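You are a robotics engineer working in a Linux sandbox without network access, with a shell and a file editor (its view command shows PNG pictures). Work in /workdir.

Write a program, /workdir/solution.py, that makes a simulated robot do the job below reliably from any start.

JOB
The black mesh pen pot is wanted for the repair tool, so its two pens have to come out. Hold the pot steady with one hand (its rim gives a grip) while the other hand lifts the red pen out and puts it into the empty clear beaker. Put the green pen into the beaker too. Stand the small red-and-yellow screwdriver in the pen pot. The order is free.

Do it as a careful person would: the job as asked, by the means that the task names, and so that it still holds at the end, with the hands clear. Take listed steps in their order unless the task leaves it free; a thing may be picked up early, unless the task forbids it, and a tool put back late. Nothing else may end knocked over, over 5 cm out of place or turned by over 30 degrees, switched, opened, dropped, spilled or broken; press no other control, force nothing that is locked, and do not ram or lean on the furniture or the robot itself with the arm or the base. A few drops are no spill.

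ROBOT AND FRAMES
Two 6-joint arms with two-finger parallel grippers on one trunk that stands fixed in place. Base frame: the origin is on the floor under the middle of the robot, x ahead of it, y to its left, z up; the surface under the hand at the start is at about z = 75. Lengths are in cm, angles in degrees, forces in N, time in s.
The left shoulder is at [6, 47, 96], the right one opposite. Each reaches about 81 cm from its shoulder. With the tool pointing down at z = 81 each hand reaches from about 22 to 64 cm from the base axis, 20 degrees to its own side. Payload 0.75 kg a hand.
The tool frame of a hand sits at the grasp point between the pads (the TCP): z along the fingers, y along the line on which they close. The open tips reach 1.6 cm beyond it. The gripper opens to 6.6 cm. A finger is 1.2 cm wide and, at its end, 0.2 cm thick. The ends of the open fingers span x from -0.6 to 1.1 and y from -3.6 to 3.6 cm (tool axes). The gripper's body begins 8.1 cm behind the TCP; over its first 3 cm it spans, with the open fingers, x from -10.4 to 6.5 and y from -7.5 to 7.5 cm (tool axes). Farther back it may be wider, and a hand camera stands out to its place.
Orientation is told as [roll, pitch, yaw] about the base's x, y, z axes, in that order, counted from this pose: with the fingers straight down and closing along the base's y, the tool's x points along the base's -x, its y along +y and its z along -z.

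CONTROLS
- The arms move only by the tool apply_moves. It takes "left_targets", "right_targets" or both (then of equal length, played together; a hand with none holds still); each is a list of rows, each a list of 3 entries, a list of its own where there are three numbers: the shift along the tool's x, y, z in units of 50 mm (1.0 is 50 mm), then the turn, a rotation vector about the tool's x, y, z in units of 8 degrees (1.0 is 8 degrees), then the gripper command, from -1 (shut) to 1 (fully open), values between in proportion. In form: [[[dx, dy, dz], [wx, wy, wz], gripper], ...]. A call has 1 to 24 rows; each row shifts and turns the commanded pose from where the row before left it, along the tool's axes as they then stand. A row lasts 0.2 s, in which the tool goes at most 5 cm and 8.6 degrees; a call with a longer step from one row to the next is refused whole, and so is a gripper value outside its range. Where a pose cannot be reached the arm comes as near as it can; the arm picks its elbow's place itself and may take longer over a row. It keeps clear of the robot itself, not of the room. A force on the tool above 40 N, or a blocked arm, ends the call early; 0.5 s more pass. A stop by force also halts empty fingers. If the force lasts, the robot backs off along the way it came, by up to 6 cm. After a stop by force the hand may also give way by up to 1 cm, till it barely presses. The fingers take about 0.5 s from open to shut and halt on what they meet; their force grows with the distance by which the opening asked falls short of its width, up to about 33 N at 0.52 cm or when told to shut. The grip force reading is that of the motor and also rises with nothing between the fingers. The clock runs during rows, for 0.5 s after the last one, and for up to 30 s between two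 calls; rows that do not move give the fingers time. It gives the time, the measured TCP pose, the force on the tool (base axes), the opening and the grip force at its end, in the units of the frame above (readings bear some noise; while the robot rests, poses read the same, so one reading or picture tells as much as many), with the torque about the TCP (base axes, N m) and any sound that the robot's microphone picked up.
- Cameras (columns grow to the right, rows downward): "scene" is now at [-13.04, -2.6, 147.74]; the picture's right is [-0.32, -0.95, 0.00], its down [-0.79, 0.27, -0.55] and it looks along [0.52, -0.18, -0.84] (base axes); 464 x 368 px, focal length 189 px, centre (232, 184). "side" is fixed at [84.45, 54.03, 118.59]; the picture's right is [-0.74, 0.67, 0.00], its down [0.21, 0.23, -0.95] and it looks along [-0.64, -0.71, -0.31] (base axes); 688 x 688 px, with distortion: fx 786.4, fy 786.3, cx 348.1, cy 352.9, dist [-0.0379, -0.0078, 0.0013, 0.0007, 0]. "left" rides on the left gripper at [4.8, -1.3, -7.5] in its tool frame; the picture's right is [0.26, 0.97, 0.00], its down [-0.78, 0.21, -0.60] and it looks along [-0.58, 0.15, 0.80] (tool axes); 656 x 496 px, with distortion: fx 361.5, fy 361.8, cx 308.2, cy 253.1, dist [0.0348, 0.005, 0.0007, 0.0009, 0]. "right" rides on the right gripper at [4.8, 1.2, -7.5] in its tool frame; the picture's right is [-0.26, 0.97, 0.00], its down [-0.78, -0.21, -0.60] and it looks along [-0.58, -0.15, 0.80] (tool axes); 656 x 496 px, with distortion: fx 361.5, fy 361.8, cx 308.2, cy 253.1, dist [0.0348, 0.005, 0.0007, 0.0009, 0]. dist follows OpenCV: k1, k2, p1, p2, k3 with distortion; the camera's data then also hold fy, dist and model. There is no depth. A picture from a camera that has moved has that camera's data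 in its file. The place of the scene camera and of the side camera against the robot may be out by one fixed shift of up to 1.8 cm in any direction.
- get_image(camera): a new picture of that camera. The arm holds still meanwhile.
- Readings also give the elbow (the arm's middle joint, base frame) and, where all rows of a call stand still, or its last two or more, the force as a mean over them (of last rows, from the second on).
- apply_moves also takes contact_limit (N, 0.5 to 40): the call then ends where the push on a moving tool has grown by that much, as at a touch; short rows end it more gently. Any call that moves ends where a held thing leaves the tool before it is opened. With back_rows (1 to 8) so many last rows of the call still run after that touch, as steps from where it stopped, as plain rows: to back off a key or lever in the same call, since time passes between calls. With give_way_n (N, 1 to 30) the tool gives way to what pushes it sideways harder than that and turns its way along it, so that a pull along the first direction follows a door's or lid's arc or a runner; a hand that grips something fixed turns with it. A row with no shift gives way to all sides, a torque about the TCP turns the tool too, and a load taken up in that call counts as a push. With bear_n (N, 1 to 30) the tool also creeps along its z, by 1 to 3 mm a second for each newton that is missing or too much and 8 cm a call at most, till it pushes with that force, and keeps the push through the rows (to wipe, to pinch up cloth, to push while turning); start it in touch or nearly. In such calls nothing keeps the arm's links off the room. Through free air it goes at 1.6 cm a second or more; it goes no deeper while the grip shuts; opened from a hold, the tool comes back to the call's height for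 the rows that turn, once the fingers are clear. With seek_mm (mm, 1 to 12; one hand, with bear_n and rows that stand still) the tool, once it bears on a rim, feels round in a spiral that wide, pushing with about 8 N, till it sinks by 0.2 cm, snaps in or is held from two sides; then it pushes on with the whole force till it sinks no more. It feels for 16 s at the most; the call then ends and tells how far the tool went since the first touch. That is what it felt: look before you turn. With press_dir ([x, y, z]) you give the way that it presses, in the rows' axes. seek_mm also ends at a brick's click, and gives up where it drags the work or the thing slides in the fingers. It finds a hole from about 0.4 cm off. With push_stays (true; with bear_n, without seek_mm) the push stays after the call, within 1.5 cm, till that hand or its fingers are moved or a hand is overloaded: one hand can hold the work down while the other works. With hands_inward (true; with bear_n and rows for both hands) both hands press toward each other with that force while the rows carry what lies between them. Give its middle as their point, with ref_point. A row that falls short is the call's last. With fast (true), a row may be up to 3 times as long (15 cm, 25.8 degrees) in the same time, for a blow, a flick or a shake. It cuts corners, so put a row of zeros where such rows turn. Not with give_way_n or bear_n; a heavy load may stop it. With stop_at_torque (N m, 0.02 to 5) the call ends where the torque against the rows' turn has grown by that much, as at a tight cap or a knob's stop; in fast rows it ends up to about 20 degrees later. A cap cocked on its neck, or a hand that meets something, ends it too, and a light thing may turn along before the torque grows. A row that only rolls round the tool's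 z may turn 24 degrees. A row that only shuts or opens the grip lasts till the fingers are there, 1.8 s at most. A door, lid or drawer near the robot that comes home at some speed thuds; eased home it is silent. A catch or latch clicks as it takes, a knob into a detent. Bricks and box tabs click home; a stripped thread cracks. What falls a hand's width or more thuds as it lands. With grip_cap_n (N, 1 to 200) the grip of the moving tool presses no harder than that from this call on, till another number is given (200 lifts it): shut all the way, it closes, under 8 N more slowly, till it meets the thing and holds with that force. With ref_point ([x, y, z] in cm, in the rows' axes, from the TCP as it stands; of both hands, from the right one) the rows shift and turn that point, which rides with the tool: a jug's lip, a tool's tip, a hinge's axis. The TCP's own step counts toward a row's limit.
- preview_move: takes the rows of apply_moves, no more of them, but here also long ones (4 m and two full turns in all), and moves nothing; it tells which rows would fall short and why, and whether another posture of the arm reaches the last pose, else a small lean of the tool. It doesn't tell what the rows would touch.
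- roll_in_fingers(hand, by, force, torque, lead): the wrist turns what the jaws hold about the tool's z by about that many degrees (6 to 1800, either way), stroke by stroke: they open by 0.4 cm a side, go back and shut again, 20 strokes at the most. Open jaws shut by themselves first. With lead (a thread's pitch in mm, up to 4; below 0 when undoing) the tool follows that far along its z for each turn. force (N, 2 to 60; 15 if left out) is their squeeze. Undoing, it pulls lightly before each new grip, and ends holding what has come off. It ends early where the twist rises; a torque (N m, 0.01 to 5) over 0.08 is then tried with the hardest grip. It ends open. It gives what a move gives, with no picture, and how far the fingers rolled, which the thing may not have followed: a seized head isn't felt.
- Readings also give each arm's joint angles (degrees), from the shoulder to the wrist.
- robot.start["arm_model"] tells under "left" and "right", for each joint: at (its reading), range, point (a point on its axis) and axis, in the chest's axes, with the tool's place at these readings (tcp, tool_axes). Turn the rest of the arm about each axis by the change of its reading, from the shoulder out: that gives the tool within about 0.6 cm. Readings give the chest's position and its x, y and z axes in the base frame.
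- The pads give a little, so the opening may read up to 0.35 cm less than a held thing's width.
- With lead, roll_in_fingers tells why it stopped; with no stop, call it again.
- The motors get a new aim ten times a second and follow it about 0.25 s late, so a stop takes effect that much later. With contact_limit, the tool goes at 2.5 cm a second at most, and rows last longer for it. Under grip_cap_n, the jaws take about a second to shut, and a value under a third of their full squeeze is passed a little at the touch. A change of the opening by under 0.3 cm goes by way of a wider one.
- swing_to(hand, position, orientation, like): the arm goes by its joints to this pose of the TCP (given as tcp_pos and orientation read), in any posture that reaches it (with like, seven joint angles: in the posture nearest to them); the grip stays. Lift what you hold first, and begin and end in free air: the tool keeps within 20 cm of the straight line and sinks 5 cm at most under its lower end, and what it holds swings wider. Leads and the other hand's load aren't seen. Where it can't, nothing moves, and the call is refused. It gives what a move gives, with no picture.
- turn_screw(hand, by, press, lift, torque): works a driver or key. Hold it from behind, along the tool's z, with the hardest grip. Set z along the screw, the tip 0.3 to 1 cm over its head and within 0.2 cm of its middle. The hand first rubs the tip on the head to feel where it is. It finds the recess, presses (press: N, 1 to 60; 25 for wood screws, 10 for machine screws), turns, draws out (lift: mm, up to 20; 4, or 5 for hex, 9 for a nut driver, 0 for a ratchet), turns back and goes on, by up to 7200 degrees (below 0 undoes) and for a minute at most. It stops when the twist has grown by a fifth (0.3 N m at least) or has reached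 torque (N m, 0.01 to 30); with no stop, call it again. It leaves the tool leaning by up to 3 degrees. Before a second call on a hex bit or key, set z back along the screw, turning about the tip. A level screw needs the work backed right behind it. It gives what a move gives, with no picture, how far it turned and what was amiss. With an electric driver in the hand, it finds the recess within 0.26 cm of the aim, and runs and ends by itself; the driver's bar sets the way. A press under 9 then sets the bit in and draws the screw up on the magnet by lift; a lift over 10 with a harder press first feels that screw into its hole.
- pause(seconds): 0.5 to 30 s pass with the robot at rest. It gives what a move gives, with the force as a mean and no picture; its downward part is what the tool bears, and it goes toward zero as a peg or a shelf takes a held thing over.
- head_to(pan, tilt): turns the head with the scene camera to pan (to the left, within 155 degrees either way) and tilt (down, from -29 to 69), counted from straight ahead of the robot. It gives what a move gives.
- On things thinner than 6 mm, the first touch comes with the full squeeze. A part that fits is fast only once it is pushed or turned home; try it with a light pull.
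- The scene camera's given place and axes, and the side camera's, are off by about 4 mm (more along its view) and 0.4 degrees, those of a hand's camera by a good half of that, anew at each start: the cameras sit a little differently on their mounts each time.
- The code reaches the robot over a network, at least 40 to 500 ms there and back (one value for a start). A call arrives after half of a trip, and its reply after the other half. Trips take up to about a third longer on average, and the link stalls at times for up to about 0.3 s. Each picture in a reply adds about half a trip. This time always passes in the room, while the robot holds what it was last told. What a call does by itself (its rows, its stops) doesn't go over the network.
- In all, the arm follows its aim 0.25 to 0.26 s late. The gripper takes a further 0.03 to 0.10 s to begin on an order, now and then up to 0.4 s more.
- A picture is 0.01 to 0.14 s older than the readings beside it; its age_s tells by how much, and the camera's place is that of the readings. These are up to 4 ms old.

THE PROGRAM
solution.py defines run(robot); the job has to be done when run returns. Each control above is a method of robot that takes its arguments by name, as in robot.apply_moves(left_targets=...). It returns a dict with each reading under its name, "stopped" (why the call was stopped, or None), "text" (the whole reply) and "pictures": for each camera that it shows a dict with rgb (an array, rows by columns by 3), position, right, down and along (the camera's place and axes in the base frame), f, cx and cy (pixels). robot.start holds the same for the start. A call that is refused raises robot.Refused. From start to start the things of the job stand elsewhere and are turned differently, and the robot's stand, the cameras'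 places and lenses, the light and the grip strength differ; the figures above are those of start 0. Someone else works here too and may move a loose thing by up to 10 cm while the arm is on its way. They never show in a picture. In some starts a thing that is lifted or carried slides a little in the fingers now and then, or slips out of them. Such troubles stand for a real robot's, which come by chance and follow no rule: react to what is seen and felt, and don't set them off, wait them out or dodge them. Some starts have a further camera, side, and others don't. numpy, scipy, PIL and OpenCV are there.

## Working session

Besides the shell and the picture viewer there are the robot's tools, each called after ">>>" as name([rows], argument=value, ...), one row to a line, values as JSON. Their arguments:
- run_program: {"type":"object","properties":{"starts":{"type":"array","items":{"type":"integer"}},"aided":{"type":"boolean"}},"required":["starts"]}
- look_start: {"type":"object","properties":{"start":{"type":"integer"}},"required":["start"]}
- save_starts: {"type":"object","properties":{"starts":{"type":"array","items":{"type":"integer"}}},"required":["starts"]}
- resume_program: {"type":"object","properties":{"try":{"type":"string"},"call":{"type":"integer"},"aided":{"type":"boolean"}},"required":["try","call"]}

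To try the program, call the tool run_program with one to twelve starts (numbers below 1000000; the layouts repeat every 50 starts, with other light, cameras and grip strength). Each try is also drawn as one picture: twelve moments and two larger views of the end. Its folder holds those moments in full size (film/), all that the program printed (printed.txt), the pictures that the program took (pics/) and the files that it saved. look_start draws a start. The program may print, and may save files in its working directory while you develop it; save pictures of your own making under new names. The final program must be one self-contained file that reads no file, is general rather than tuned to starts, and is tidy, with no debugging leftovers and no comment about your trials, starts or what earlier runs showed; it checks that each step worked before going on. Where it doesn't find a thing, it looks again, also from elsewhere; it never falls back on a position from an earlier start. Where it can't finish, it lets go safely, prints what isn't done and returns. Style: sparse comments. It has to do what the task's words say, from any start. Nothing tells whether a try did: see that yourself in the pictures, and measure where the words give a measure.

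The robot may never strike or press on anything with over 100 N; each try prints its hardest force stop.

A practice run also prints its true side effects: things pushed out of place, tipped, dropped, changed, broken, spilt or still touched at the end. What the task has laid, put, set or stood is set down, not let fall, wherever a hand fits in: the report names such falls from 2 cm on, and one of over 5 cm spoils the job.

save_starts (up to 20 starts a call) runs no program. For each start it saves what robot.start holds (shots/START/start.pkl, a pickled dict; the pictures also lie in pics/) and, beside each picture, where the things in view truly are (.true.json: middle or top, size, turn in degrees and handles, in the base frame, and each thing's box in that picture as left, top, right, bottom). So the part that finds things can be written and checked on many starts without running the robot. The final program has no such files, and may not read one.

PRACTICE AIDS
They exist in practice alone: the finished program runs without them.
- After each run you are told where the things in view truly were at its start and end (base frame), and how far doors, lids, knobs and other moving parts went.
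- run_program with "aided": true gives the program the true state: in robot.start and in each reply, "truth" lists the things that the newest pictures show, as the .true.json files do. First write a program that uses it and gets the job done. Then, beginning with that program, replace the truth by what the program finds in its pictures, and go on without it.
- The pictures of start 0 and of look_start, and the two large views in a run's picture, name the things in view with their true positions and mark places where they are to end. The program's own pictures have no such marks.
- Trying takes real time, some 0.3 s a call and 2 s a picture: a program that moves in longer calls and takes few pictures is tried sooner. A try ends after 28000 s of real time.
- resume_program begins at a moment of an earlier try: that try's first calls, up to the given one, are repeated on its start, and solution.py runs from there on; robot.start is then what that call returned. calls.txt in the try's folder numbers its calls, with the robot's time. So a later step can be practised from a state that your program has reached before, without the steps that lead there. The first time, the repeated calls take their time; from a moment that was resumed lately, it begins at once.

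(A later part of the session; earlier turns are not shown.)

```bash
cd /workdir && mkdir -p dev && cat > dev/truth.py <<'E'
import json,glob,pickle,os
def truth(s):
    out=[]
    for f in sorted(glob.glob(f'/workdir/shots/{s}/pics/*.true.json')):
        for t in json.load(open(f))['things']:
            t=dict(t); t.pop('box',None)
            if t not in out: out.append(t)
    return out
def start(s): return pickle.load(open(f'/workdir/shots/{s}/start.pkl','rb'))
if __name__=='__main__':
    names={}
    for s in sorted(int(x) for x in os.listdir('/workdir/shots')):
        d=start(s)
        print(s,'L',d['left_tcp_pos'],d['left_orientation'],'R',d['right_tcp_pos'],'chest',d['chest position'],'head',d['head pan, tilt'],{c:(p['rgb'].shape[:2],p['f']) for c,p in d['pictures'].items()})
        for t in truth(s):
            names[t['name']]=names.get(t['name'],0)+1
            if t['name'] in('pen','pen pot','lab beaker','red screwdriver') and 'centre' in t:
                print('    ',t['name'],t['centre'],t['size'],t['yaw'],t['tilt'],t['foot_top_z'])
    print(names)
E
python3 dev/truth.py
```

```text
0 L [27.03, 10.55, 107.92] [0.6, 0.4, 0.0] R [26.99, -10.72, 109.88] chest [0.02, -0.01, 95.99] head [-18.7, 56.7] {'scene': ((368, 464), 189.1), 'right': ((496, 656), 361.5), 'left': ((496, 656), 361.5), 'side': ((688, 688), 786.4)}
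     pen pot [23.3, -1.8, 79.9] [8.0, 8.0, 9.8] 169.0 0 [75.0, 84.8]
     pen [22.7, -0.8, 81.4] [14.2, 1.2, 1.0] 169.0 57 [75.2, 87.7]
     pen [22.4, -2.6, 81.4] [14.2, 1.2, 1.0] 166.0 57 [75.2, 87.7]
     red screwdriver [53.1, -12.2, 75.7] [10.7, 1.3, 1.4] -151.0 1 [74.9, 76.4]
     lab beaker [33.4, 9.7, 79.7] [7.5, 7.1, 9.5] 55.0 0 [75.0, 84.5]
1 L [34.36, 23.89, 109.73] [0.4, 0.4, -0.1] R [27.9, -7.99, 105.45] chest [0.01, -0.0, 95.99] head [14.5, 46.7] {'scene': ((368, 464), 176.5), 'right': ((496, 656), 361.5), 'left': ((496, 656), 361.5), 'side': ((688, 688), 782.6)}
     pen pot [29.0, 2.4, 79.9] [8.0, 8.0, 9.8] 70.0 0 [75.0, 84.8]
     pen [30.1, 2.8, 81.4] [14.2, 1.2, 1.0] 71.0 57 [75.2, 87.7]
     pen [28.3, 3.4, 81.4] [14.2, 1.2, 1.0] 67.0 57 [75.2, 87.7]
     red screwdriver [53.1, -12.2, 75.7] [10.7, 1.3, 1.4] -151.0 1 [74.9, 76.4]
     lab beaker [32.8, 25.6, 79.7] [7.5, 7.1, 9.5] 29.0 0 [75.0, 84.5]
2 L [35.15, 4.41, 102.96] [0.6, 0.4, -0.1] R [27.33, -22.54, 113.54] chest [0.0, -0.01, 96.0] head [-4.0, 51.1] {'scene': ((368, 464), 237.6), 'right': ((496, 656), 361.5), 'left': ((496, 656), 361.5), 'side': ((688, 688), 784.4)}
     pen pot [26.9, -8.3, 79.9] [8.0, 8.0, 9.8] 139.0 0 [75.0, 84.8]
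     pen [26.9, -7.2, 81.4] [14.2, 1.2, 1.0] 139.0 57 [75.2, 87.7]
     pen [25.7, -8.6, 81.4] [14.2, 1.2, 1.0] 136.0 57 [75.2, 87.7]
     red screwdriver [58.1, -17.2, 75.7] [10.7, 1.3, 1.4] -151.0 1 [74.9, 76.4]
     lab beaker [31.4, 7.3, 79.7] [7.5, 7.1, 9.5] -81.0 0 [75.0, 84.5]
3 L [28.33, 6.34, 105.83] [0.7, 0.3, -0.1] R [33.64, -24.9, 110.63] chest [-0.0, -0.01, 95.99] head [-8.8, 60.9] {'scene': ((368, 464), 174.6), 'right': ((496, 656), 361.5), 'left': ((496, 656), 361.5), 'side': ((688, 688), 695.4)}
     pen pot [25.4, -11.0, 79.9] [8.0, 8.0, 9.8] 116.0 0 [75.0, 84.8]
     pen [25.8, -10.0, 81.4] [14.2, 1.2, 1.0] 117.0 57 [75.2, 87.7]
     pen [24.2, -10.8, 81.4] [14.2, 1.2, 1.0] 113.0 57 [75.2, 87.7]
     red screwdriver [53.1, -12.2, 75.7] [10.7, 1.3, 1.4] -151.0 1 [74.9, 76.4]
     lab beaker [34.2, 25.3, 79.7] [7.5, 7.1, 9.5] 177.0 0 [75.0, 84.5]
4 L [28.15, 7.15, 109.64] [0.6, 0.2, 0.0] R [31.53, -16.07, 107.88] chest [-0.02, -0.01, 96.01] head [5.6, 47.4] {'scene': ((368, 464), 235.9), 'right': ((496, 656), 361.5), 'left': ((496, 656), 361.5), 'side': ((688, 688), 860.5)}
     pen pot [26.8, -6.3, 79.9] [8.0, 8.0, 9.8] -83.0 0 [75.0, 84.8]
     pen [26.1, -7.2, 81.4] [14.2, 1.2, 1.0] -82.0 57 [75.2, 87.7]
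     pen [27.9, -6.9, 81.4] [14.2, 1.2, 1.0] -86.0 57 [75.2, 87.7]
     red screwdriver [53.1, -12.2, 75.7] [10.7, 1.3, 1.4] -151.0 1 [74.9, 76.4]
     lab beaker [30.4, 15.5, 79.7] [7.5, 7.1, 9.5] -26.0 0 [75.0, 84.5]
5 L [34.07, 9.73, 103.06] [0.6, 0.5, 0.0] R [34.27, -24.01, 109.17] chest [0.01, 0.01, 96.01] head [8.6, 64.7] {'scene': ((368, 464), 192.8), 'right': ((496, 656), 361.5), 'left': ((496, 656), 361.5), 'side': ((688, 688), 778.6)}
     pen pot [29.5, -9.6, 79.9] [8.0, 8.0, 9.8] 17.0 0 [75.0, 84.8]
     pen [30.5, -10.2, 81.4] [14.2, 1.2, 1.0] 17.0 57 [75.2, 87.7]
     pen [29.9, -8.5, 81.4] [14.2, 1.2, 1.0] 14.0 57 [75.2, 87.7]
     red screwdriver [58.1, -12.2, 75.7] [10.7, 1.3, 1.4] -151.0 1 [74.9, 76.4]
     lab beaker [37.6, 17.0, 79.7] [7.5, 7.1, 9.5] 92.0 0 [75.0, 84.5]
6 L [28.98, 1.64, 107.43] [0.7, 0.4, -0.1] R [33.1, -34.64, 105.76] chest [0.01, -0.01, 96.0] head [4.8, 65.9] {'scene': ((368, 464), 196.3), 'right': ((496, 656), 361.5), 'left': ((496, 656), 361.5), 'side': ((688, 688), 895.5)}
     pen pot [27.6, -15.7, 79.9] [8.0, 8.0, 9.8] 72.0 0 [75.0, 84.8]
     pen [28.6, -15.3, 81.4] [14.2, 1.2, 1.0] 72.0 57 [75.2, 87.7]
     pen [26.9, -14.7, 81.4] [14.2, 1.2, 1.0] 68.0 57 [75.2, 87.7]
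     red screwdriver [53.1, -12.2, 75.7] [10.7, 1.3, 1.4] -151.0 1 [74.9, 76.4]
     lab beaker [25.1, 5.8, 79.7] [7.5, 7.1, 9.5] 100.0 0 [75.0, 84.5]
7 L [35.29, 3.23, 102.88] [0.7, 0.5, -0.1] R [28.41, -21.21, 114.7] chest [0.01, 0.01, 95.98] head [-2.3, 58.7] {'scene': ((368, 464), 230.1), 'right': ((496, 656), 361.5), 'left': ((496, 656), 361.5), 'side': ((688, 688), 749.4)}
     pen pot [28.4, -13.5, 79.9] [8.0, 8.0, 9.8] -70.0 0 [75.0, 84.8]
     pen [27.9, -14.5, 81.4] [14.2, 1.2, 1.0] -69.0 57 [75.2, 87.7]
     pen [29.6, -13.8, 81.4] [14.2, 1.2, 1.0] -73.0 57 [75.2, 87.7]
     red screwdriver [53.1, -12.2, 75.7] [10.7, 1.3, 1.4] -151.0 1 [74.9, 76.4]
     lab beaker [23.4, 18.2, 79.7] [7.5, 7.1, 9.5] 47.0 0 [75.0, 84.5]
8 L [28.17, 6.95, 108.8] [0.6, 0.4, -0.2] R [31.14, -16.89, 108.26] chest [0.0, 0.01, 96.01] head [19.9, 57.8] {'scene': ((368, 464), 175.6), 'right': ((496, 656), 361.5), 'left': ((496, 656), 361.5), 'side': ((688, 688), 672.1)}
     pen pot [24.5, -5.3, 79.9] [8.0, 8.0, 9.8] -62.0 0 [75.0, 84.8]
     pen [24.1, -6.4, 81.4] [14.2, 1.2, 1.0] -61.0 57 [75.2, 87.7]
     pen [25.7, -5.4, 81.4] [14.2, 1.2, 1.0] -65.0 57 [75.2, 87.7]
     red screwdriver [58.1, -7.2, 75.7] [10.7, 1.3, 1.4] -151.0 1 [74.9, 76.4]
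     lab beaker [37.7, 12.9, 79.7] [7.5, 7.1, 9.5] 30.0 0 [75.0, 84.5]
9 L [31.28, 16.69, 110.62] [0.5, 0.5, 0.0] R [32.46, -14.13, 105.68] chest [0.01, -0.0, 96.0] head [-4.3, 57.3] {'scene': ((368, 464), 190.1), 'right': ((496, 656), 361.5), 'left': ((496, 656), 361.5), 'side': ((688, 688), 895.5)}
     pen pot [29.5, -0.6, 79.9] [8.0, 8.0, 9.8] 154.0 0 [75.0, 84.8]
     pen [29.2, 0.5, 81.4] [14.2, 1.2, 1.0] 154.0 57 [75.2, 87.7]
     pen [28.4, -1.2, 81.4] [14.2, 1.2, 1.0] 150.0 57 [75.2, 87.7]
     red screwdriver [53.1, -12.2, 75.7] [10.7, 1.3, 1.4] -151.0 1 [74.9, 76.4]
     lab beaker [31.5, 13.9, 79.7] [7.5, 7.1, 9.5] 92.0 0 [75.0, 84.5]
10 L [34.5, 7.97, 102.92] [0.6, 0.4, -0.2] R [25.97, -12.91, 110.87] chest [-0.01, 0.01, 96.0] head [-10.4, 57.3] {'scene': ((368, 464), 211.3), 'right': ((496, 656), 361.5), 'left': ((496, 656), 361.5), 'side': ((688, 688), 782.2)}
     pen pot [26.5, -4.2, 79.9] [8.0, 8.0, 9.8] 63.0 0 [75.0, 84.8]
     pen [27.6, -3.9, 81.4] [14.2, 1.2, 1.0] 64.0 57 [75.2, 87.7]
     pen [25.9, -3.1, 81.4] [14.2, 1.2, 1.0] 60.0 57 [75.2, 87.7]
     red screwdriver [58.1, -12.2, 75.7] [10.7, 1.3, 1.4] -151.0 1 [74.9, 76.4]
     lab beaker [25.5, 11.6, 79.7] [7.5, 7.1, 9.5] 15.0 0 [75.0, 84.5]
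11 L [33.33, 25.32, 107.85] [0.2, 0.4, -0.1] R [27.82, -8.29, 105.71] chest [0.01, -0.0, 96.0] head [-0.6, 48.0] {'scene': ((368, 464), 176.3), 'right': ((496, 656), 361.5), 'left': ((496, 656), 361.5), 'side': ((688, 688), 843.5)}
     pen pot [25.4, 3.3, 79.9] [8.0, 8.0, 9.8] 118.0 0 [75.0, 84.8]
     pen [25.8, 4.4, 81.4] [14.2, 1.2, 1.0] 118.0 57 [75.2, 87.7]
     pen [24.2, 3.4, 81.4] [14.2, 1.2, 1.0] 115.0 57 [75.2, 87.7]
     red screwdriver [53.1, -7.2, 75.7] [10.7, 1.3, 1.4] -151.0 1 [74.9, 76.4]
     lab beaker [32.2, 23.9, 79.7] [7.5, 7.1, 9.5] 71.0 0 [75.0, 84.5]
12 L [27.8, 8.13, 109.72] [0.6, 0.5, -0.1] R [29.98, -18.82, 111.5] chest [-0.01, -0.03, 95.99] head [-1.1, 49.8] {'scene': ((368, 464), 181.2), 'right': ((496, 656), 361.5), 'left': ((496, 656), 361.5), 'side': ((688, 688), 843.1)}
     pen pot [27.0, -9.1, 79.9] [8.0, 8.0, 9.8] 134.0 0 [75.0, 84.8]
     pen [27.1, -8.0, 81.4] [14.2, 1.2, 1.0] 135.0 57 [75.2, 87.7]
     pen [25.8, -9.3, 81.4] [14.2, 1.2, 1.0] 131.0 57 [75.2, 87.7]
     red screwdriver [53.1, -12.2, 75.7] [10.7, 1.3, 1.4] -151.0 1 [74.9, 76.4]
     lab beaker [31.6, 8.1, 79.7] [7.5, 7.1, 9.5] -55.0 0 [75.0, 84.5]
13 L [30.49, 18.1, 108.31] [0.5, 0.4, -0.1] R [34.09, -9.49, 103.02] chest [-0.01, 0.01, 96.0] head [-10.7, 49.0] {'scene': ((368, 464), 181.6), 'right': ((496, 656), 361.5), 'left': ((496, 656), 361.5), 'side': ((688, 688), 862.8)}
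     pen pot [29.8, 5.8, 79.9] [8.0, 8.0, 9.8] -91.0 0 [75.0, 84.8]
     pen [28.9, 5.1, 81.4] [14.2, 1.2, 1.0] -90.0 57 [75.2, 87.7]
     pen [30.8, 5.1, 81.4] [14.2, 1.2, 1.0] -94.0 57 [75.2, 87.7]
     red screwdriver [53.1, -12.2, 75.7] [10.7, 1.3, 1.4] -151.0 1 [74.9, 76.4]
     lab beaker [30.7, 16.4, 79.7] [7.5, 7.1, 9.5] -76.0 0 [75.0, 84.5]
14 L [35.17, 4.32, 102.92] [0.7, 0.5, -0.1] R [32.52, -33.36, 113.25] chest [0.0, 0.0, 95.98] head [4.0, 58.0] {'scene': ((368, 464), 213.5), 'right': ((496, 656), 361.5), 'left': ((496, 656), 361.5), 'side': ((688, 688), 793.1)}
     pen pot [27.4, -17.4, 79.9] [8.0, 8.0, 9.8] -29.0 0 [75.0, 84.8]
     pen [27.6, -18.5, 81.4] [14.2, 1.2, 1.0] -29.0 57 [75.2, 87.7]
     pen [28.5, -16.9, 81.4] [14.2, 1.2, 1.0] -32.0 57 [75.2, 87.7]
     red screwdriver [58.1, -17.2, 75.7] [10.7, 1.3, 1.4] -151.0 1 [74.9, 76.4]
     lab beaker [29.8, 10.3, 79.7] [7.5, 7.1, 9.5] -119.0 0 [75.0, 84.5]
15 L [32.86, 13.28, 103.06] [0.5, 0.4, 0.0] R [37.13, -19.28, 103.13] chest [-0.0, -0.0, 96.01] head [16.8, 49.3] {'scene': ((368, 464), 177.8), 'right': ((496, 656), 361.5), 'left': ((496, 656), 361.5), 'side': ((688, 688), 895.5)}
     pen pot [25.2, 2.3, 79.9] [8.0, 8.0, 9.8] -105.0 0 [75.0, 84.8]
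     pen [24.2, 1.8, 81.4] [14.2, 1.2, 1.0] -105.0 57 [75.2, 87.7]
     pen [26.0, 1.4, 81.4] [14.2, 1.2, 1.0] -108.0 57 [75.2, 87.7]
     red screwdriver [58.1, -12.2, 75.7] [10.7, 1.3, 1.4] -151.0 1 [74.9, 76.4]
     lab beaker [38.6, 9.6, 79.7] [7.5, 7.1, 9.5] 124.0 0 [75.0, 84.5]
16 L [28.19, 6.78, 106.74] [0.7, 0.4, -0.1] R [37.99, -30.9, 106.1] chest [0.0, -0.01, 96.0] head [14.1, 51.0] {'scene': ((368, 464), 229.5), 'right': ((496, 656), 361.5), 'left': ((496, 656), 361.5), 'side': ((688, 688), 756.5)}
     pen pot [25.8, -10.8, 79.9] [8.0, 8.0, 9.8] 157.0 0 [75.0, 84.8]
     pen [25.5, -9.7, 81.4] [14.2, 1.2, 1.0] 157.0 57 [75.2, 87.7]
     pen [24.8, -11.4, 81.4] [14.2, 1.2, 1.0] 154.0 57 [75.2, 87.7]
     red screwdriver [53.1, -12.2, 75.7] [10.7, 1.3, 1.4] -151.0 1 [74.9, 76.4]
     lab beaker [23.7, 21.6, 79.7] [7.5, 7.1, 9.5] -7.0 0 [75.0, 84.5]
17 L [28.99, -1.74, 103.06] [0.5, 0.2, -0.1] R [33.25, -42.41, 108.12] chest [-0.0, 0.02, 96.01] head [11.8, 57.7] {'scene': ((368, 464), 182.6), 'right': ((496, 656), 361.5), 'left': ((496, 656), 361.5), 'side': ((688, 688), 746.0)}
     pen pot [27.3, -14.7, 79.9] [8.0, 8.0, 9.8] -160.0 0 [75.0, 84.8]
     pen [26.3, -14.2, 81.4] [14.2, 1.2, 1.0] -160.0 57 [75.2, 87.7]
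     pen [27.0, -15.9, 81.4] [14.2, 1.2, 1.0] -163.0 57 [75.2, 87.7]
     red screwdriver [53.1, -17.2, 75.7] [10.7, 1.3, 1.4] -151.0 1 [74.9, 76.4]
     lab beaker [27.9, -2.6, 79.7] [7.5, 7.1, 9.5] 37.0 0 [75.0, 84.5]
18 L [34.59, 7.75, 102.91] [0.7, 0.5, -0.1] R [29.64, -19.39, 109.5] chest [0.01, -0.01, 96.0] head [8.5, 52.4] {'scene': ((368, 464), 195.3), 'right': ((496, 656), 361.5), 'left': ((496, 656), 361.5), 'side': ((688, 688), 720.0)}
     pen pot [27.0, -9.0, 79.9] [8.0, 8.0, 9.8] -170.0 0 [75.0, 84.8]
     pen [26.1, -8.3, 81.4] [14.2, 1.2, 1.0] -169.0 57 [75.2, 87.7]
     pen [26.5, -10.1, 81.4] [14.2, 1.2, 1.0] -173.0 57 [75.2, 87.7]
     red screwdriver [53.1, -7.2, 75.7] [10.7, 1.3, 1.4] -151.0 1 [74.9, 76.4]
     lab beaker [32.8, 19.0, 79.7] [7.5, 7.1, 9.5] 176.0 0 [75.0, 84.5]
19 L [32.13, 14.93, 103.05] [0.6, 0.4, -0.1] R [30.21, -18.5, 111.97] chest [0.01, -0.03, 95.99] head [22.0, 62.4] {'scene': ((368, 464), 179.2), 'right': ((496, 656), 361.5), 'left': ((496, 656), 361.5), 'side': ((688, 688), 869.6)}
     pen pot [32.5, -4.9, 79.9] [8.0, 8.0, 9.8] 78.0 0 [75.0, 84.8]
     pen [33.5, -4.4, 81.4] [14.2, 1.2, 1.0] 78.0 57 [75.2, 87.7]
     pen [31.7, -4.0, 81.4] [14.2, 1.2, 1.0] 75.0 57 [75.2, 87.7]
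     red screwdriver [53.1, -7.2, 75.7] [10.7, 1.3, 1.4] -151.0 1 [74.9, 76.4]
     lab beaker [30.7, 13.2, 79.7] [7.5, 7.1, 9.5] 174.0 0 [75.0, 84.5]
20 L [28.94, 2.67, 108.42] [0.7, 0.4, -0.1] R [27.1, -22.84, 113.91] chest [0.0, -0.01, 96.0] head [-7.6, 57.3] {'scene': ((368, 464), 221.7), 'right': ((496, 656), 361.5), 'left': ((496, 656), 361.5), 'side': ((688, 688), 895.5)}
     pen pot [27.8, -17.6, 79.9] [8.0, 8.0, 9.8] -67.0 0 [75.0, 84.8]
     pen [27.3, -18.6, 81.4] [14.2, 1.2, 1.0] -67.0 57 [75.2, 87.7]
     pen [29.0, -17.9, 81.4] [14.2, 1.2, 1.0] -70.0 57 [75.2, 87.7]
     red screwdriver [53.1, -12.2, 75.7] [10.7, 1.3, 1.4] -151.0 1 [74.9, 76.4]
     lab beaker [22.5, 10.3, 79.7] [7.5, 7.1, 9.5] -100.0 0 [75.0, 84.5]
21 L [35.77, 21.64, 103.13] [0.4, 0.5, 0.0] R [33.24, -12.19, 103.07] chest [0.01, -0.01, 95.99] head [9.8, 64.9] {'scene': ((368, 464), 181.6), 'right': ((496, 656), 361.5), 'left': ((496, 656), 361.5), 'side': ((688, 688), 895.5)}
     pen pot [31.9, 2.6, 79.9] [8.0, 8.0, 9.8] -60.0 0 [75.0, 84.8]
     pen [31.5, 1.5, 81.4] [14.2, 1.2, 1.0] -59.0 57 [75.2, 87.7]
     pen [33.1, 2.5, 81.4] [14.2, 1.2, 1.0] -63.0 57 [75.2, 87.7]
     red screwdriver [53.1, -12.2, 75.7] [10.7, 1.3, 1.4] -151.0 1 [74.9, 76.4]
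     lab beaker [26.2, 22.8, 79.7] [7.5, 7.1, 9.5] 27.0 0 [75.0, 84.5]
22 L [32.2, 14.82, 105.25] [0.6, 0.4, -0.1] R [31.92, -15.43, 103.15] chest [-0.0, -0.0, 96.01] head [12.3, 43.4] {'scene': ((368, 464), 219.1), 'right': ((496, 656), 361.5), 'left': ((496, 656), 361.5), 'side': ((688, 688), 701.4)}
     pen pot [35.3, -3.3, 79.9] [8.0, 8.0, 9.8] -65.0 0 [75.0, 84.8]
     pen [34.9, -4.3, 81.4] [14.2, 1.2, 1.0] -64.0 57 [75.2, 87.7]
     pen [36.5, -3.5, 81.4] [14.2, 1.2, 1.0] -68.0 57 [75.2, 87.7]
     red screwdriver [58.1, -12.2, 75.7] [10.7, 1.3, 1.4] -151.0 1 [74.9, 76.4]
     lab beaker [34.9, 24.6, 79.7] [7.5, 7.1, 9.5] -8.0 0 [75.0, 84.5]
23 L [28.9, 2.62, 108.14] [0.8, 0.5, -0.1] R [33.23, -25.41, 107.17] chest [0.02, 0.01, 96.0] head [13.5, 62.0] {'scene': ((368, 464), 240.2), 'right': ((496, 656), 361.5), 'left': ((496, 656), 361.5), 'side': ((688, 688), 673.5)}
     pen pot [27.3, -13.5, 79.9] [8.0, 8.0, 9.8] -12.0 0 [75.0, 84.8]
     pen [27.8, -14.5, 81.4] [14.2, 1.2, 1.0] -12.0 57 [75.2, 87.7]
     pen [28.2, -12.7, 81.4] [14.2, 1.2, 1.0] -15.0 57 [75.2, 87.7]
     red screwdriver [58.1, -12.2, 75.7] [10.7, 1.3, 1.4] -151.0 1 [74.9, 76.4]
     lab beaker [31.7, 23.4, 79.7] [7.5, 7.1, 9.5] 28.0 0 [75.0, 84.5]
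24 L [28.63, 4.84, 105.83] [0.8, 0.3, -0.1] R [32.78, -26.02, 112.47] chest [-0.01, 0.01, 95.99] head [7.2, 58.7] {'scene': ((368, 464), 181.8), 'right': ((496, 656), 361.5), 'left': ((496, 656), 361.5), 'side': ((688, 688), 649.3)}
     pen pot [24.6, -8.4, 79.9] [8.0, 8.0, 9.8] -53.0 0 [75.0, 84.8]
     pen [24.4, -9.5, 81.4] [14.2, 1.2, 1.0] -52.0 57 [75.2, 87.7]
     pen [25.8, -8.4, 81.4] [14.2, 1.2, 1.0] -56.0 57 [75.2, 87.7]
     red screwdriver [58.1, -12.2, 75.7] [10.7, 1.3, 1.4] -151.0 1 [74.9, 76.4]
     lab beaker [30.3, 9.5, 79.7] [7.5, 7.1, 9.5] 48.0 0 [75.0, 84.5]
25 L [35.29, 3.46, 102.92] [0.8, 0.5, 0.0] R [30.49, -28.67, 114.95] chest [-0.0, -0.0, 96.01] head [-13.1, 56.0] {'scene': ((368, 464), 190.8), 'right': ((496, 656), 361.5), 'left': ((496, 656), 361.5), 'side': ((688, 688), 833.0)}
     pen pot [24.3, -14.2, 79.9] [8.0, 8.0, 9.8] 46.0 0 [75.0, 84.8]
     pen [25.4, -14.3, 81.4] [14.2, 1.2, 1.0] 46.0 57 [75.2, 87.7]
     pen [24.1, -13.0, 81.4] [14.2, 1.2, 1.0] 43.0 57 [75.2, 87.7]
     red screwdriver [53.1, -12.2, 75.7] [10.7, 1.3, 1.4] -151.0 1 [74.9, 76.4]
     lab beaker [27.6, 16.2, 79.7] [7.5, 7.1, 9.5] 164.0 0 [75.0, 84.5]
26 L [35.02, 5.22, 102.92] [0.8, 0.4, -0.1] R [33.35, -29.31, 113.54] chest [0.01, -0.02, 96.01] head [7.8, 46.0] {'scene': ((368, 464), 184.3), 'right': ((496, 656), 361.5), 'left': ((496, 656), 361.5), 'side': ((688, 688), 853.3)}
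     pen pot [32.1, -13.9, 79.9] [8.0, 8.0, 9.8] 97.0 0 [75.0, 84.8]
     pen [32.9, -13.1, 81.4] [14.2, 1.2, 1.0] 97.0 57 [75.2, 87.7]
     pen [31.0, -13.3, 81.4] [14.2, 1.2, 1.0] 94.0 57 [75.2, 87.7]
     red screwdriver [53.1, -12.2, 75.7] [10.7, 1.3, 1.4] -151.0 1 [74.9, 76.4]
     lab beaker [33.8, 19.8, 79.7] [7.5, 7.1, 9.5] 120.0 0 [75.0, 84.5]
27 L [35.1, 4.43, 102.96] [0.6, 0.5, -0.1] R [40.82, -25.91, 103.12] chest [0.01, 0.01, 96.0] head [9.0, 54.4] {'scene': ((368, 464), 191.9), 'right': ((496, 656), 361.5), 'left': ((496, 656), 361.5), 'side': ((688, 688), 655.8)}
     pen pot [31.4, -13.5, 79.9] [8.0, 8.0, 9.8] 102.0 0 [75.0, 84.8]
     pen [32.1, -12.6, 81.4] [14.2, 1.2, 1.0] 102.0 57 [75.2, 87.7]
     pen [30.3, -13.0, 81.4] [14.2, 1.2, 1.0] 99.0 57 [75.2, 87.7]
     red screwdriver [53.1, -17.2, 75.7] [10.7, 1.3, 1.4] -151.0 1 [74.9, 76.4]
     lab beaker [31.0, 17.3, 79.7] [7.5, 7.1, 9.5] -23.0 0 [75.0, 84.5]
28 L [34.51, 7.97, 103.02] [0.6, 0.5, 0.0] R [28.65, -20.9, 112.53] chest [0.0, 0.0, 96.0] head [8.9, 62.3] {'scene': ((368, 464), 188.6), 'right': ((496, 656), 361.5), 'left': ((496, 656), 361.5), 'side': ((688, 688), 864.0)}
     pen pot [36.5, -15.5, 79.9] [8.0, 8.0, 9.8] -113.0 0 [75.0, 84.8]
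     pen [35.4, -15.9, 81.4] [14.2, 1.2, 1.0] -112.0 57 [75.2, 87.7]
     pen [37.1, -16.5, 81.4] [14.2, 1.2, 1.0] -116.0 57 [75.2, 87.7]
     red screwdriver [58.1, -12.2, 75.7] [10.7, 1.3, 1.4] -151.0 1 [74.9, 76.4]
     lab beaker [26.6, 18.4, 79.7] [7.5, 7.1, 9.5] 174.0 0 [75.0, 84.5]
29 L [35.32, 2.55, 102.94] [0.7, 0.4, -0.1] R [37.92, -25.34, 103.18] chest [0.0, -0.01, 96.0] head [9.8, 53.5] {'scene': ((368, 464), 186.8), 'right': ((496, 656), 361.5), 'left': ((496, 656), 361.5), 'side': ((688, 688), 721.3)}
     pen pot [25.5, -6.2, 79.9] [8.0, 8.0, 9.8] -7.0 0 [75.0, 84.8]
     pen [26.1, -7.1, 81.4] [14.2, 1.2, 1.0] -6.0 57 [75.2, 87.7]
     pen [26.3, -5.3, 81.4] [14.2, 1.2, 1.0] -10.0 57 [75.2, 87.7]
     red screwdriver [58.1, -17.2, 75.7] [10.7, 1.3, 1.4] -151.0 1 [74.9, 76.4]
     lab beaker [38.2, -5.6, 79.7] [7.5, 7.1, 9.5] 85.0 0 [75.0, 84.5]
30 L [28.7, 4.25, 108.17] [0.8, 0.4, -0.1] R [33.16, -25.46, 109.15] chest [-0.02, 0.02, 96.0] head [16.7, 61.0] {'scene': ((368, 464), 182.5), 'right': ((496, 656), 361.5), 'left': ((496, 656), 361.5), 'side': ((688, 688), 667.7)}
     pen pot [26.4, -4.4, 79.9] [8.0, 8.0, 9.8] -124.0 0 [75.0, 84.8]
     pen [25.3, -4.6, 81.4] [14.2, 1.2, 1.0] -123.0 57 [75.2, 87.7]
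     pen [26.8, -5.5, 81.4] [14.2, 1.2, 1.0] -127.0 57 [75.2, 87.7]
     red screwdriver [53.1, -17.2, 75.7] [10.7, 1.3, 1.4] -151.0 1 [74.9, 76.4]
     lab beaker [26.2, 7.5, 79.7] [7.5, 7.1, 9.5] -53.0 0 [75.0, 84.5]
31 L [35.09, 5.12, 102.91] [0.7, 0.5, -0.1] R [30.35, -18.25, 110.54] chest [-0.01, -0.02, 95.99] head [-2.0, 46.3] {'scene': ((368, 464), 193.5), 'right': ((496, 656), 361.5), 'left': ((496, 656), 361.5), 'side': ((688, 688), 721.4)}
     pen pot [27.4, -12.8, 79.9] [8.0, 8.0, 9.8] 160.0 0 [75.0, 84.8]
     pen [27.0, -11.8, 81.4] [14.2, 1.2, 1.0] 160.0 57 [75.2, 87.7]
     pen [26.4, -13.5, 81.4] [14.2, 1.2, 1.0] 157.0 57 [75.2, 87.7]
     red screwdriver [53.1, -7.2, 75.7] [10.7, 1.3, 1.4] -151.0 1 [74.9, 76.4]
     lab beaker [25.5, 21.6, 79.7] [7.5, 7.1, 9.5] -156.0 0 [75.0, 84.5]
32 L [32.21, 26.73, 109.78] [0.3, 0.5, 0.0] R [28.52, -5.26, 108.57] chest [0.02, 0.0, 96.02] head [3.7, 60.8] {'scene': ((368, 464), 181.6), 'right': ((496, 656), 361.5), 'left': ((496, 656), 361.5), 'side': ((688, 688), 861.4)}
     pen pot [31.7, 5.1, 79.9] [8.0, 8.0, 9.8] -12.0 0 [75.0, 84.8]
     pen [32.3, 4.1, 81.4] [14.2, 1.2, 1.0] -11.0 57 [75.2, 87.7]
     pen [32.6, 5.9, 81.4] [14.2, 1.2, 1.0] -15.0 57 [75.2, 87.7]
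     red screwdriver [53.1, -7.2, 75.7] [10.7, 1.3, 1.4] -151.0 1 [74.9, 76.4]
     lab beaker [33.0, 29.5, 79.7] [7.5, 7.1, 9.5] 65.0 0 [75.0, 84.5]
33 L [33.91, 10.29, 103.01] [0.6, 0.4, -0.1] R [31.39, -16.59, 111.26] chest [0.02, -0.0, 95.99] head [0.0, 56.2] {'scene': ((368, 464), 183.0), 'right': ((496, 656), 361.5), 'left': ((496, 656), 361.5), 'side': ((688, 688), 667.0)}
     pen pot [32.1, -7.3, 79.9] [8.0, 8.0, 9.8] -112.0 0 [75.0, 84.8]
     pen [31.0, -7.7, 81.4] [14.2, 1.2, 1.0] -111.0 57 [75.2, 87.7]
     pen [32.8, -8.3, 81.4] [14.2, 1.2, 1.0] -115.0 57 [75.2, 87.7]
     red screwdriver [63.1, -12.2, 75.7] [10.7, 1.3, 1.4] -151.0 1 [74.9, 76.4]
     lab beaker [32.8, 12.0, 79.7] [7.5, 7.1, 9.5] 149.0 0 [75.0, 84.5]
34 L [28.0, 7.64, 109.78] [0.7, 0.3, -0.1] R [32.73, -13.54, 105.92] chest [0.01, 0.0, 95.99] head [-7.1, 63.5] {'scene': ((368, 464), 201.7), 'right': ((496, 656), 361.5), 'left': ((496, 656), 361.5), 'side': ((688, 688), 774.8)}
     pen pot [27.6, -3.0, 79.9] [8.0, 8.0, 9.8] 6.0 0 [75.0, 84.8]
     pen [28.4, -3.8, 81.4] [14.2, 1.2, 1.0] 6.0 57 [75.2, 87.7]
     pen [28.2, -2.0, 81.4] [14.2, 1.2, 1.0] 3.0 57 [75.2, 87.7]
     red screwdriver [53.1, -7.2, 75.7] [10.7, 1.3, 1.4] -151.0 1 [74.9, 76.4]
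     lab beaker [26.0, 7.7, 79.7] [7.5, 7.1, 9.5] -157.0 0 [75.0, 84.5]
35 L [28.65, 4.57, 104.97] [0.8, 0.4, -0.1] R [39.6, -34.72, 106.64] chest [0.01, -0.0, 96.01] head [-20.6, 52.8] {'scene': ((368, 464), 215.9), 'right': ((496, 656), 361.5), 'left': ((496, 656), 361.5), 'side': ((688, 688), 809.1)}
     pen pot [27.6, -9.8, 79.9] [8.0, 8.0, 9.8] -132.0 0 [75.0, 84.8]
     pen [26.5, -9.8, 81.4] [14.2, 1.2, 1.0] -132.0 57 [75.2, 87.7]
     pen [27.9, -11.0, 81.4] [14.2, 1.2, 1.0] -135.0 57 [75.2, 87.7]
     red screwdriver [53.1, -12.2, 75.7] [10.7, 1.3, 1.4] -151.0 1 [74.9, 76.4]
     lab beaker [33.7, 6.3, 79.7] [7.5, 7.1, 9.5] 91.0 0 [75.0, 84.5]
36 L [35.43, 1.91, 103.02] [0.4, 0.3, 0.0] R [29.39, -33.58, 108.95] chest [0.0, 0.01, 95.98] head [-3.7, 62.0] {'scene': ((368, 464), 173.3), 'right': ((496, 656), 361.5), 'left': ((496, 656), 361.5), 'side': ((688, 688), 849.4)}
     pen pot [24.2, -16.3, 79.9] [8.0, 8.0, 9.8] -163.0 0 [75.0, 84.8]
     pen [23.2, -15.7, 81.4] [14.2, 1.2, 1.0] -163.0 57 [75.2, 87.7]
     pen [23.8, -17.4, 81.4] [14.2, 1.2, 1.0] -166.0 57 [75.2, 87.7]
     red screwdriver [53.1, -12.2, 75.7] [10.7, 1.3, 1.4] -151.0 1 [74.9, 76.4]
     lab beaker [23.2, 8.6, 79.7] [7.5, 7.1, 9.5] -2.0 0 [75.0, 84.5]
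37 L [32.77, 13.32, 103.11] [0.5, 0.5, -0.1] R [31.5, -16.12, 105.55] chest [-0.0, -0.0, 96.01] head [-12.4, 57.8] {'scene': ((368, 464), 194.8), 'right': ((496, 656), 361.5), 'left': ((496, 656), 361.5), 'side': ((688, 688), 840.9)}
     pen pot [28.8, -2.8, 79.9] [8.0, 8.0, 9.8] -102.0 0 [75.0, 84.8]
     pen [27.8, -3.4, 81.4] [14.2, 1.2, 1.0] -101.0 57 [75.2, 87.7]
     pen [29.6, -3.7, 81.4] [14.2, 1.2, 1.0] -105.0 57 [75.2, 87.7]
     red screwdriver [53.1, -12.2, 75.7] [10.7, 1.3, 1.4] -151.0 1 [74.9, 76.4]
     lab beaker [30.4, 12.6, 79.7] [7.5, 7.1, 9.5] 176.0 0 [75.0, 84.5]
38 L [32.09, 26.82, 110.76] [0.3, 0.5, -0.1] R [35.02, -5.35, 102.97] chest [0.01, -0.01, 95.99] head [13.2, 60.2] {'scene': ((368, 464), 208.3), 'right': ((496, 656), 361.5), 'left': ((496, 656), 361.5), 'side': ((688, 688), 862.9)}
     pen pot [25.1, 5.9, 79.9] [8.0, 8.0, 9.8] -92.0 0 [75.0, 84.8]
     pen [24.2, 5.2, 81.4] [14.2, 1.2, 1.0] -91.0 57 [75.2, 87.7]
     pen [26.1, 5.2, 81.4] [14.2, 1.2, 1.0] -95.0 57 [75.2, 87.7]
     red screwdriver [58.1, -7.2, 75.7] [10.7, 1.3, 1.4] -151.0 1 [74.9, 76.4]
     lab beaker [30.8, 29.6, 79.7] [7.5, 7.1, 9.5] 17.0 0 [75.0, 84.5]
39 L [29.02, 0.96, 102.92] [0.8, 0.4, -0.1] R [31.46, -27.61, 116.18] chest [0.0, 0.01, 96.03] head [7.8, 53.1] {'scene': ((368, 464), 229.0), 'right': ((496, 656), 361.5), 'left': ((496, 656), 361.5), 'side': ((688, 688), 818.9)}
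     pen pot [31.0, -18.4, 79.9] [8.0, 8.0, 9.8] -11.0 0 [75.0, 84.8]
     pen [31.6, -19.4, 81.4] [14.2, 1.2, 1.0] -10.0 57 [75.2, 87.7]
     pen [31.9, -17.6, 81.4] [14.2, 1.2, 1.0] -14.0 57 [75.2, 87.7]
     red screwdriver [53.1, -12.2, 75.7] [10.7, 1.3, 1.4] -151.0 1 [74.9, 76.4]
     lab beaker [26.2, 21.0, 79.7] [7.5, 7.1, 9.5] -94.0 0 [75.0, 84.5]
{'pen pot': 80, 'pen': 80, 'beaker': 40, 'red screwdriver': 40, 'lab beaker': 40, 'thumb stick': 74, 'ribbon cable': 40, 'ribbon loop': 38, 'worn battery pack': 38, 'pair of tweezers': 24, 'opened gamepad': 30, 'flex contact pad': 33, 'tweezer leg': 23, 'flex tail': 17, 'key board': 16, 'swivel cap': 15, 'inner frame': 12}
```

```bash
cd /workdir && cat > dev/mont.py <<'E'
import sys,cv2,numpy as np
def mont(files,out,cols=3,w=None):
    ims=[cv2.imread(f) if isinstance(f,str) else f for f in files]
    if w: ims=[cv2.resize(i,(w,int(i.shape[0]*w/i.shape[1])),interpolation=cv2.INTER_AREA if w<i.shape[1] else cv2.INTER_CUBIC) for i in ims]
    H=max(i.shape[0] for i in ims);W=max(i.shape[1] for i in ims)
    rows=(len(ims)+cols-1)//cols
    M=np.zeros((rows*H,cols*W,3),np.uint8)
    for k,i in enumerate(ims):
        i=i.copy()
        if isinstance(files[k],str): cv2.putText(i,'/'.join(files[k].split('/')[-3::2]),(3,14),0,0.5,(0,255,255),1)
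        M[k//cols*H:k//cols*H+i.shape[0],k%cols*W:k%cols*W+i.shape[1]]=i
    cv2.imwrite(out,M)
if __name__=='__main__':
    mont(sys.argv[4:],sys.argv[1],int(sys.argv[2]),int(sys.argv[3]) or None)
E
python3 dev/mont.py dev/m1.png 4 0 $(for s in 1 2 3 4 5 6 7 8 9 10 11 12; do echo shots/$s/pics/000_scene.png; done)
python3 dev/mont.py dev/m2.png 3 0 $(for s in 1 2 3 4 5 6 7 8 9; do echo shots/$s/pics/000_right.png; done)
python3 dev/mont.py dev/m3.png 3 0 $(for s in 1 2 3 4 5 6; do echo shots/$s/pics/000_side.png; done)
```

```text
(no output)
```

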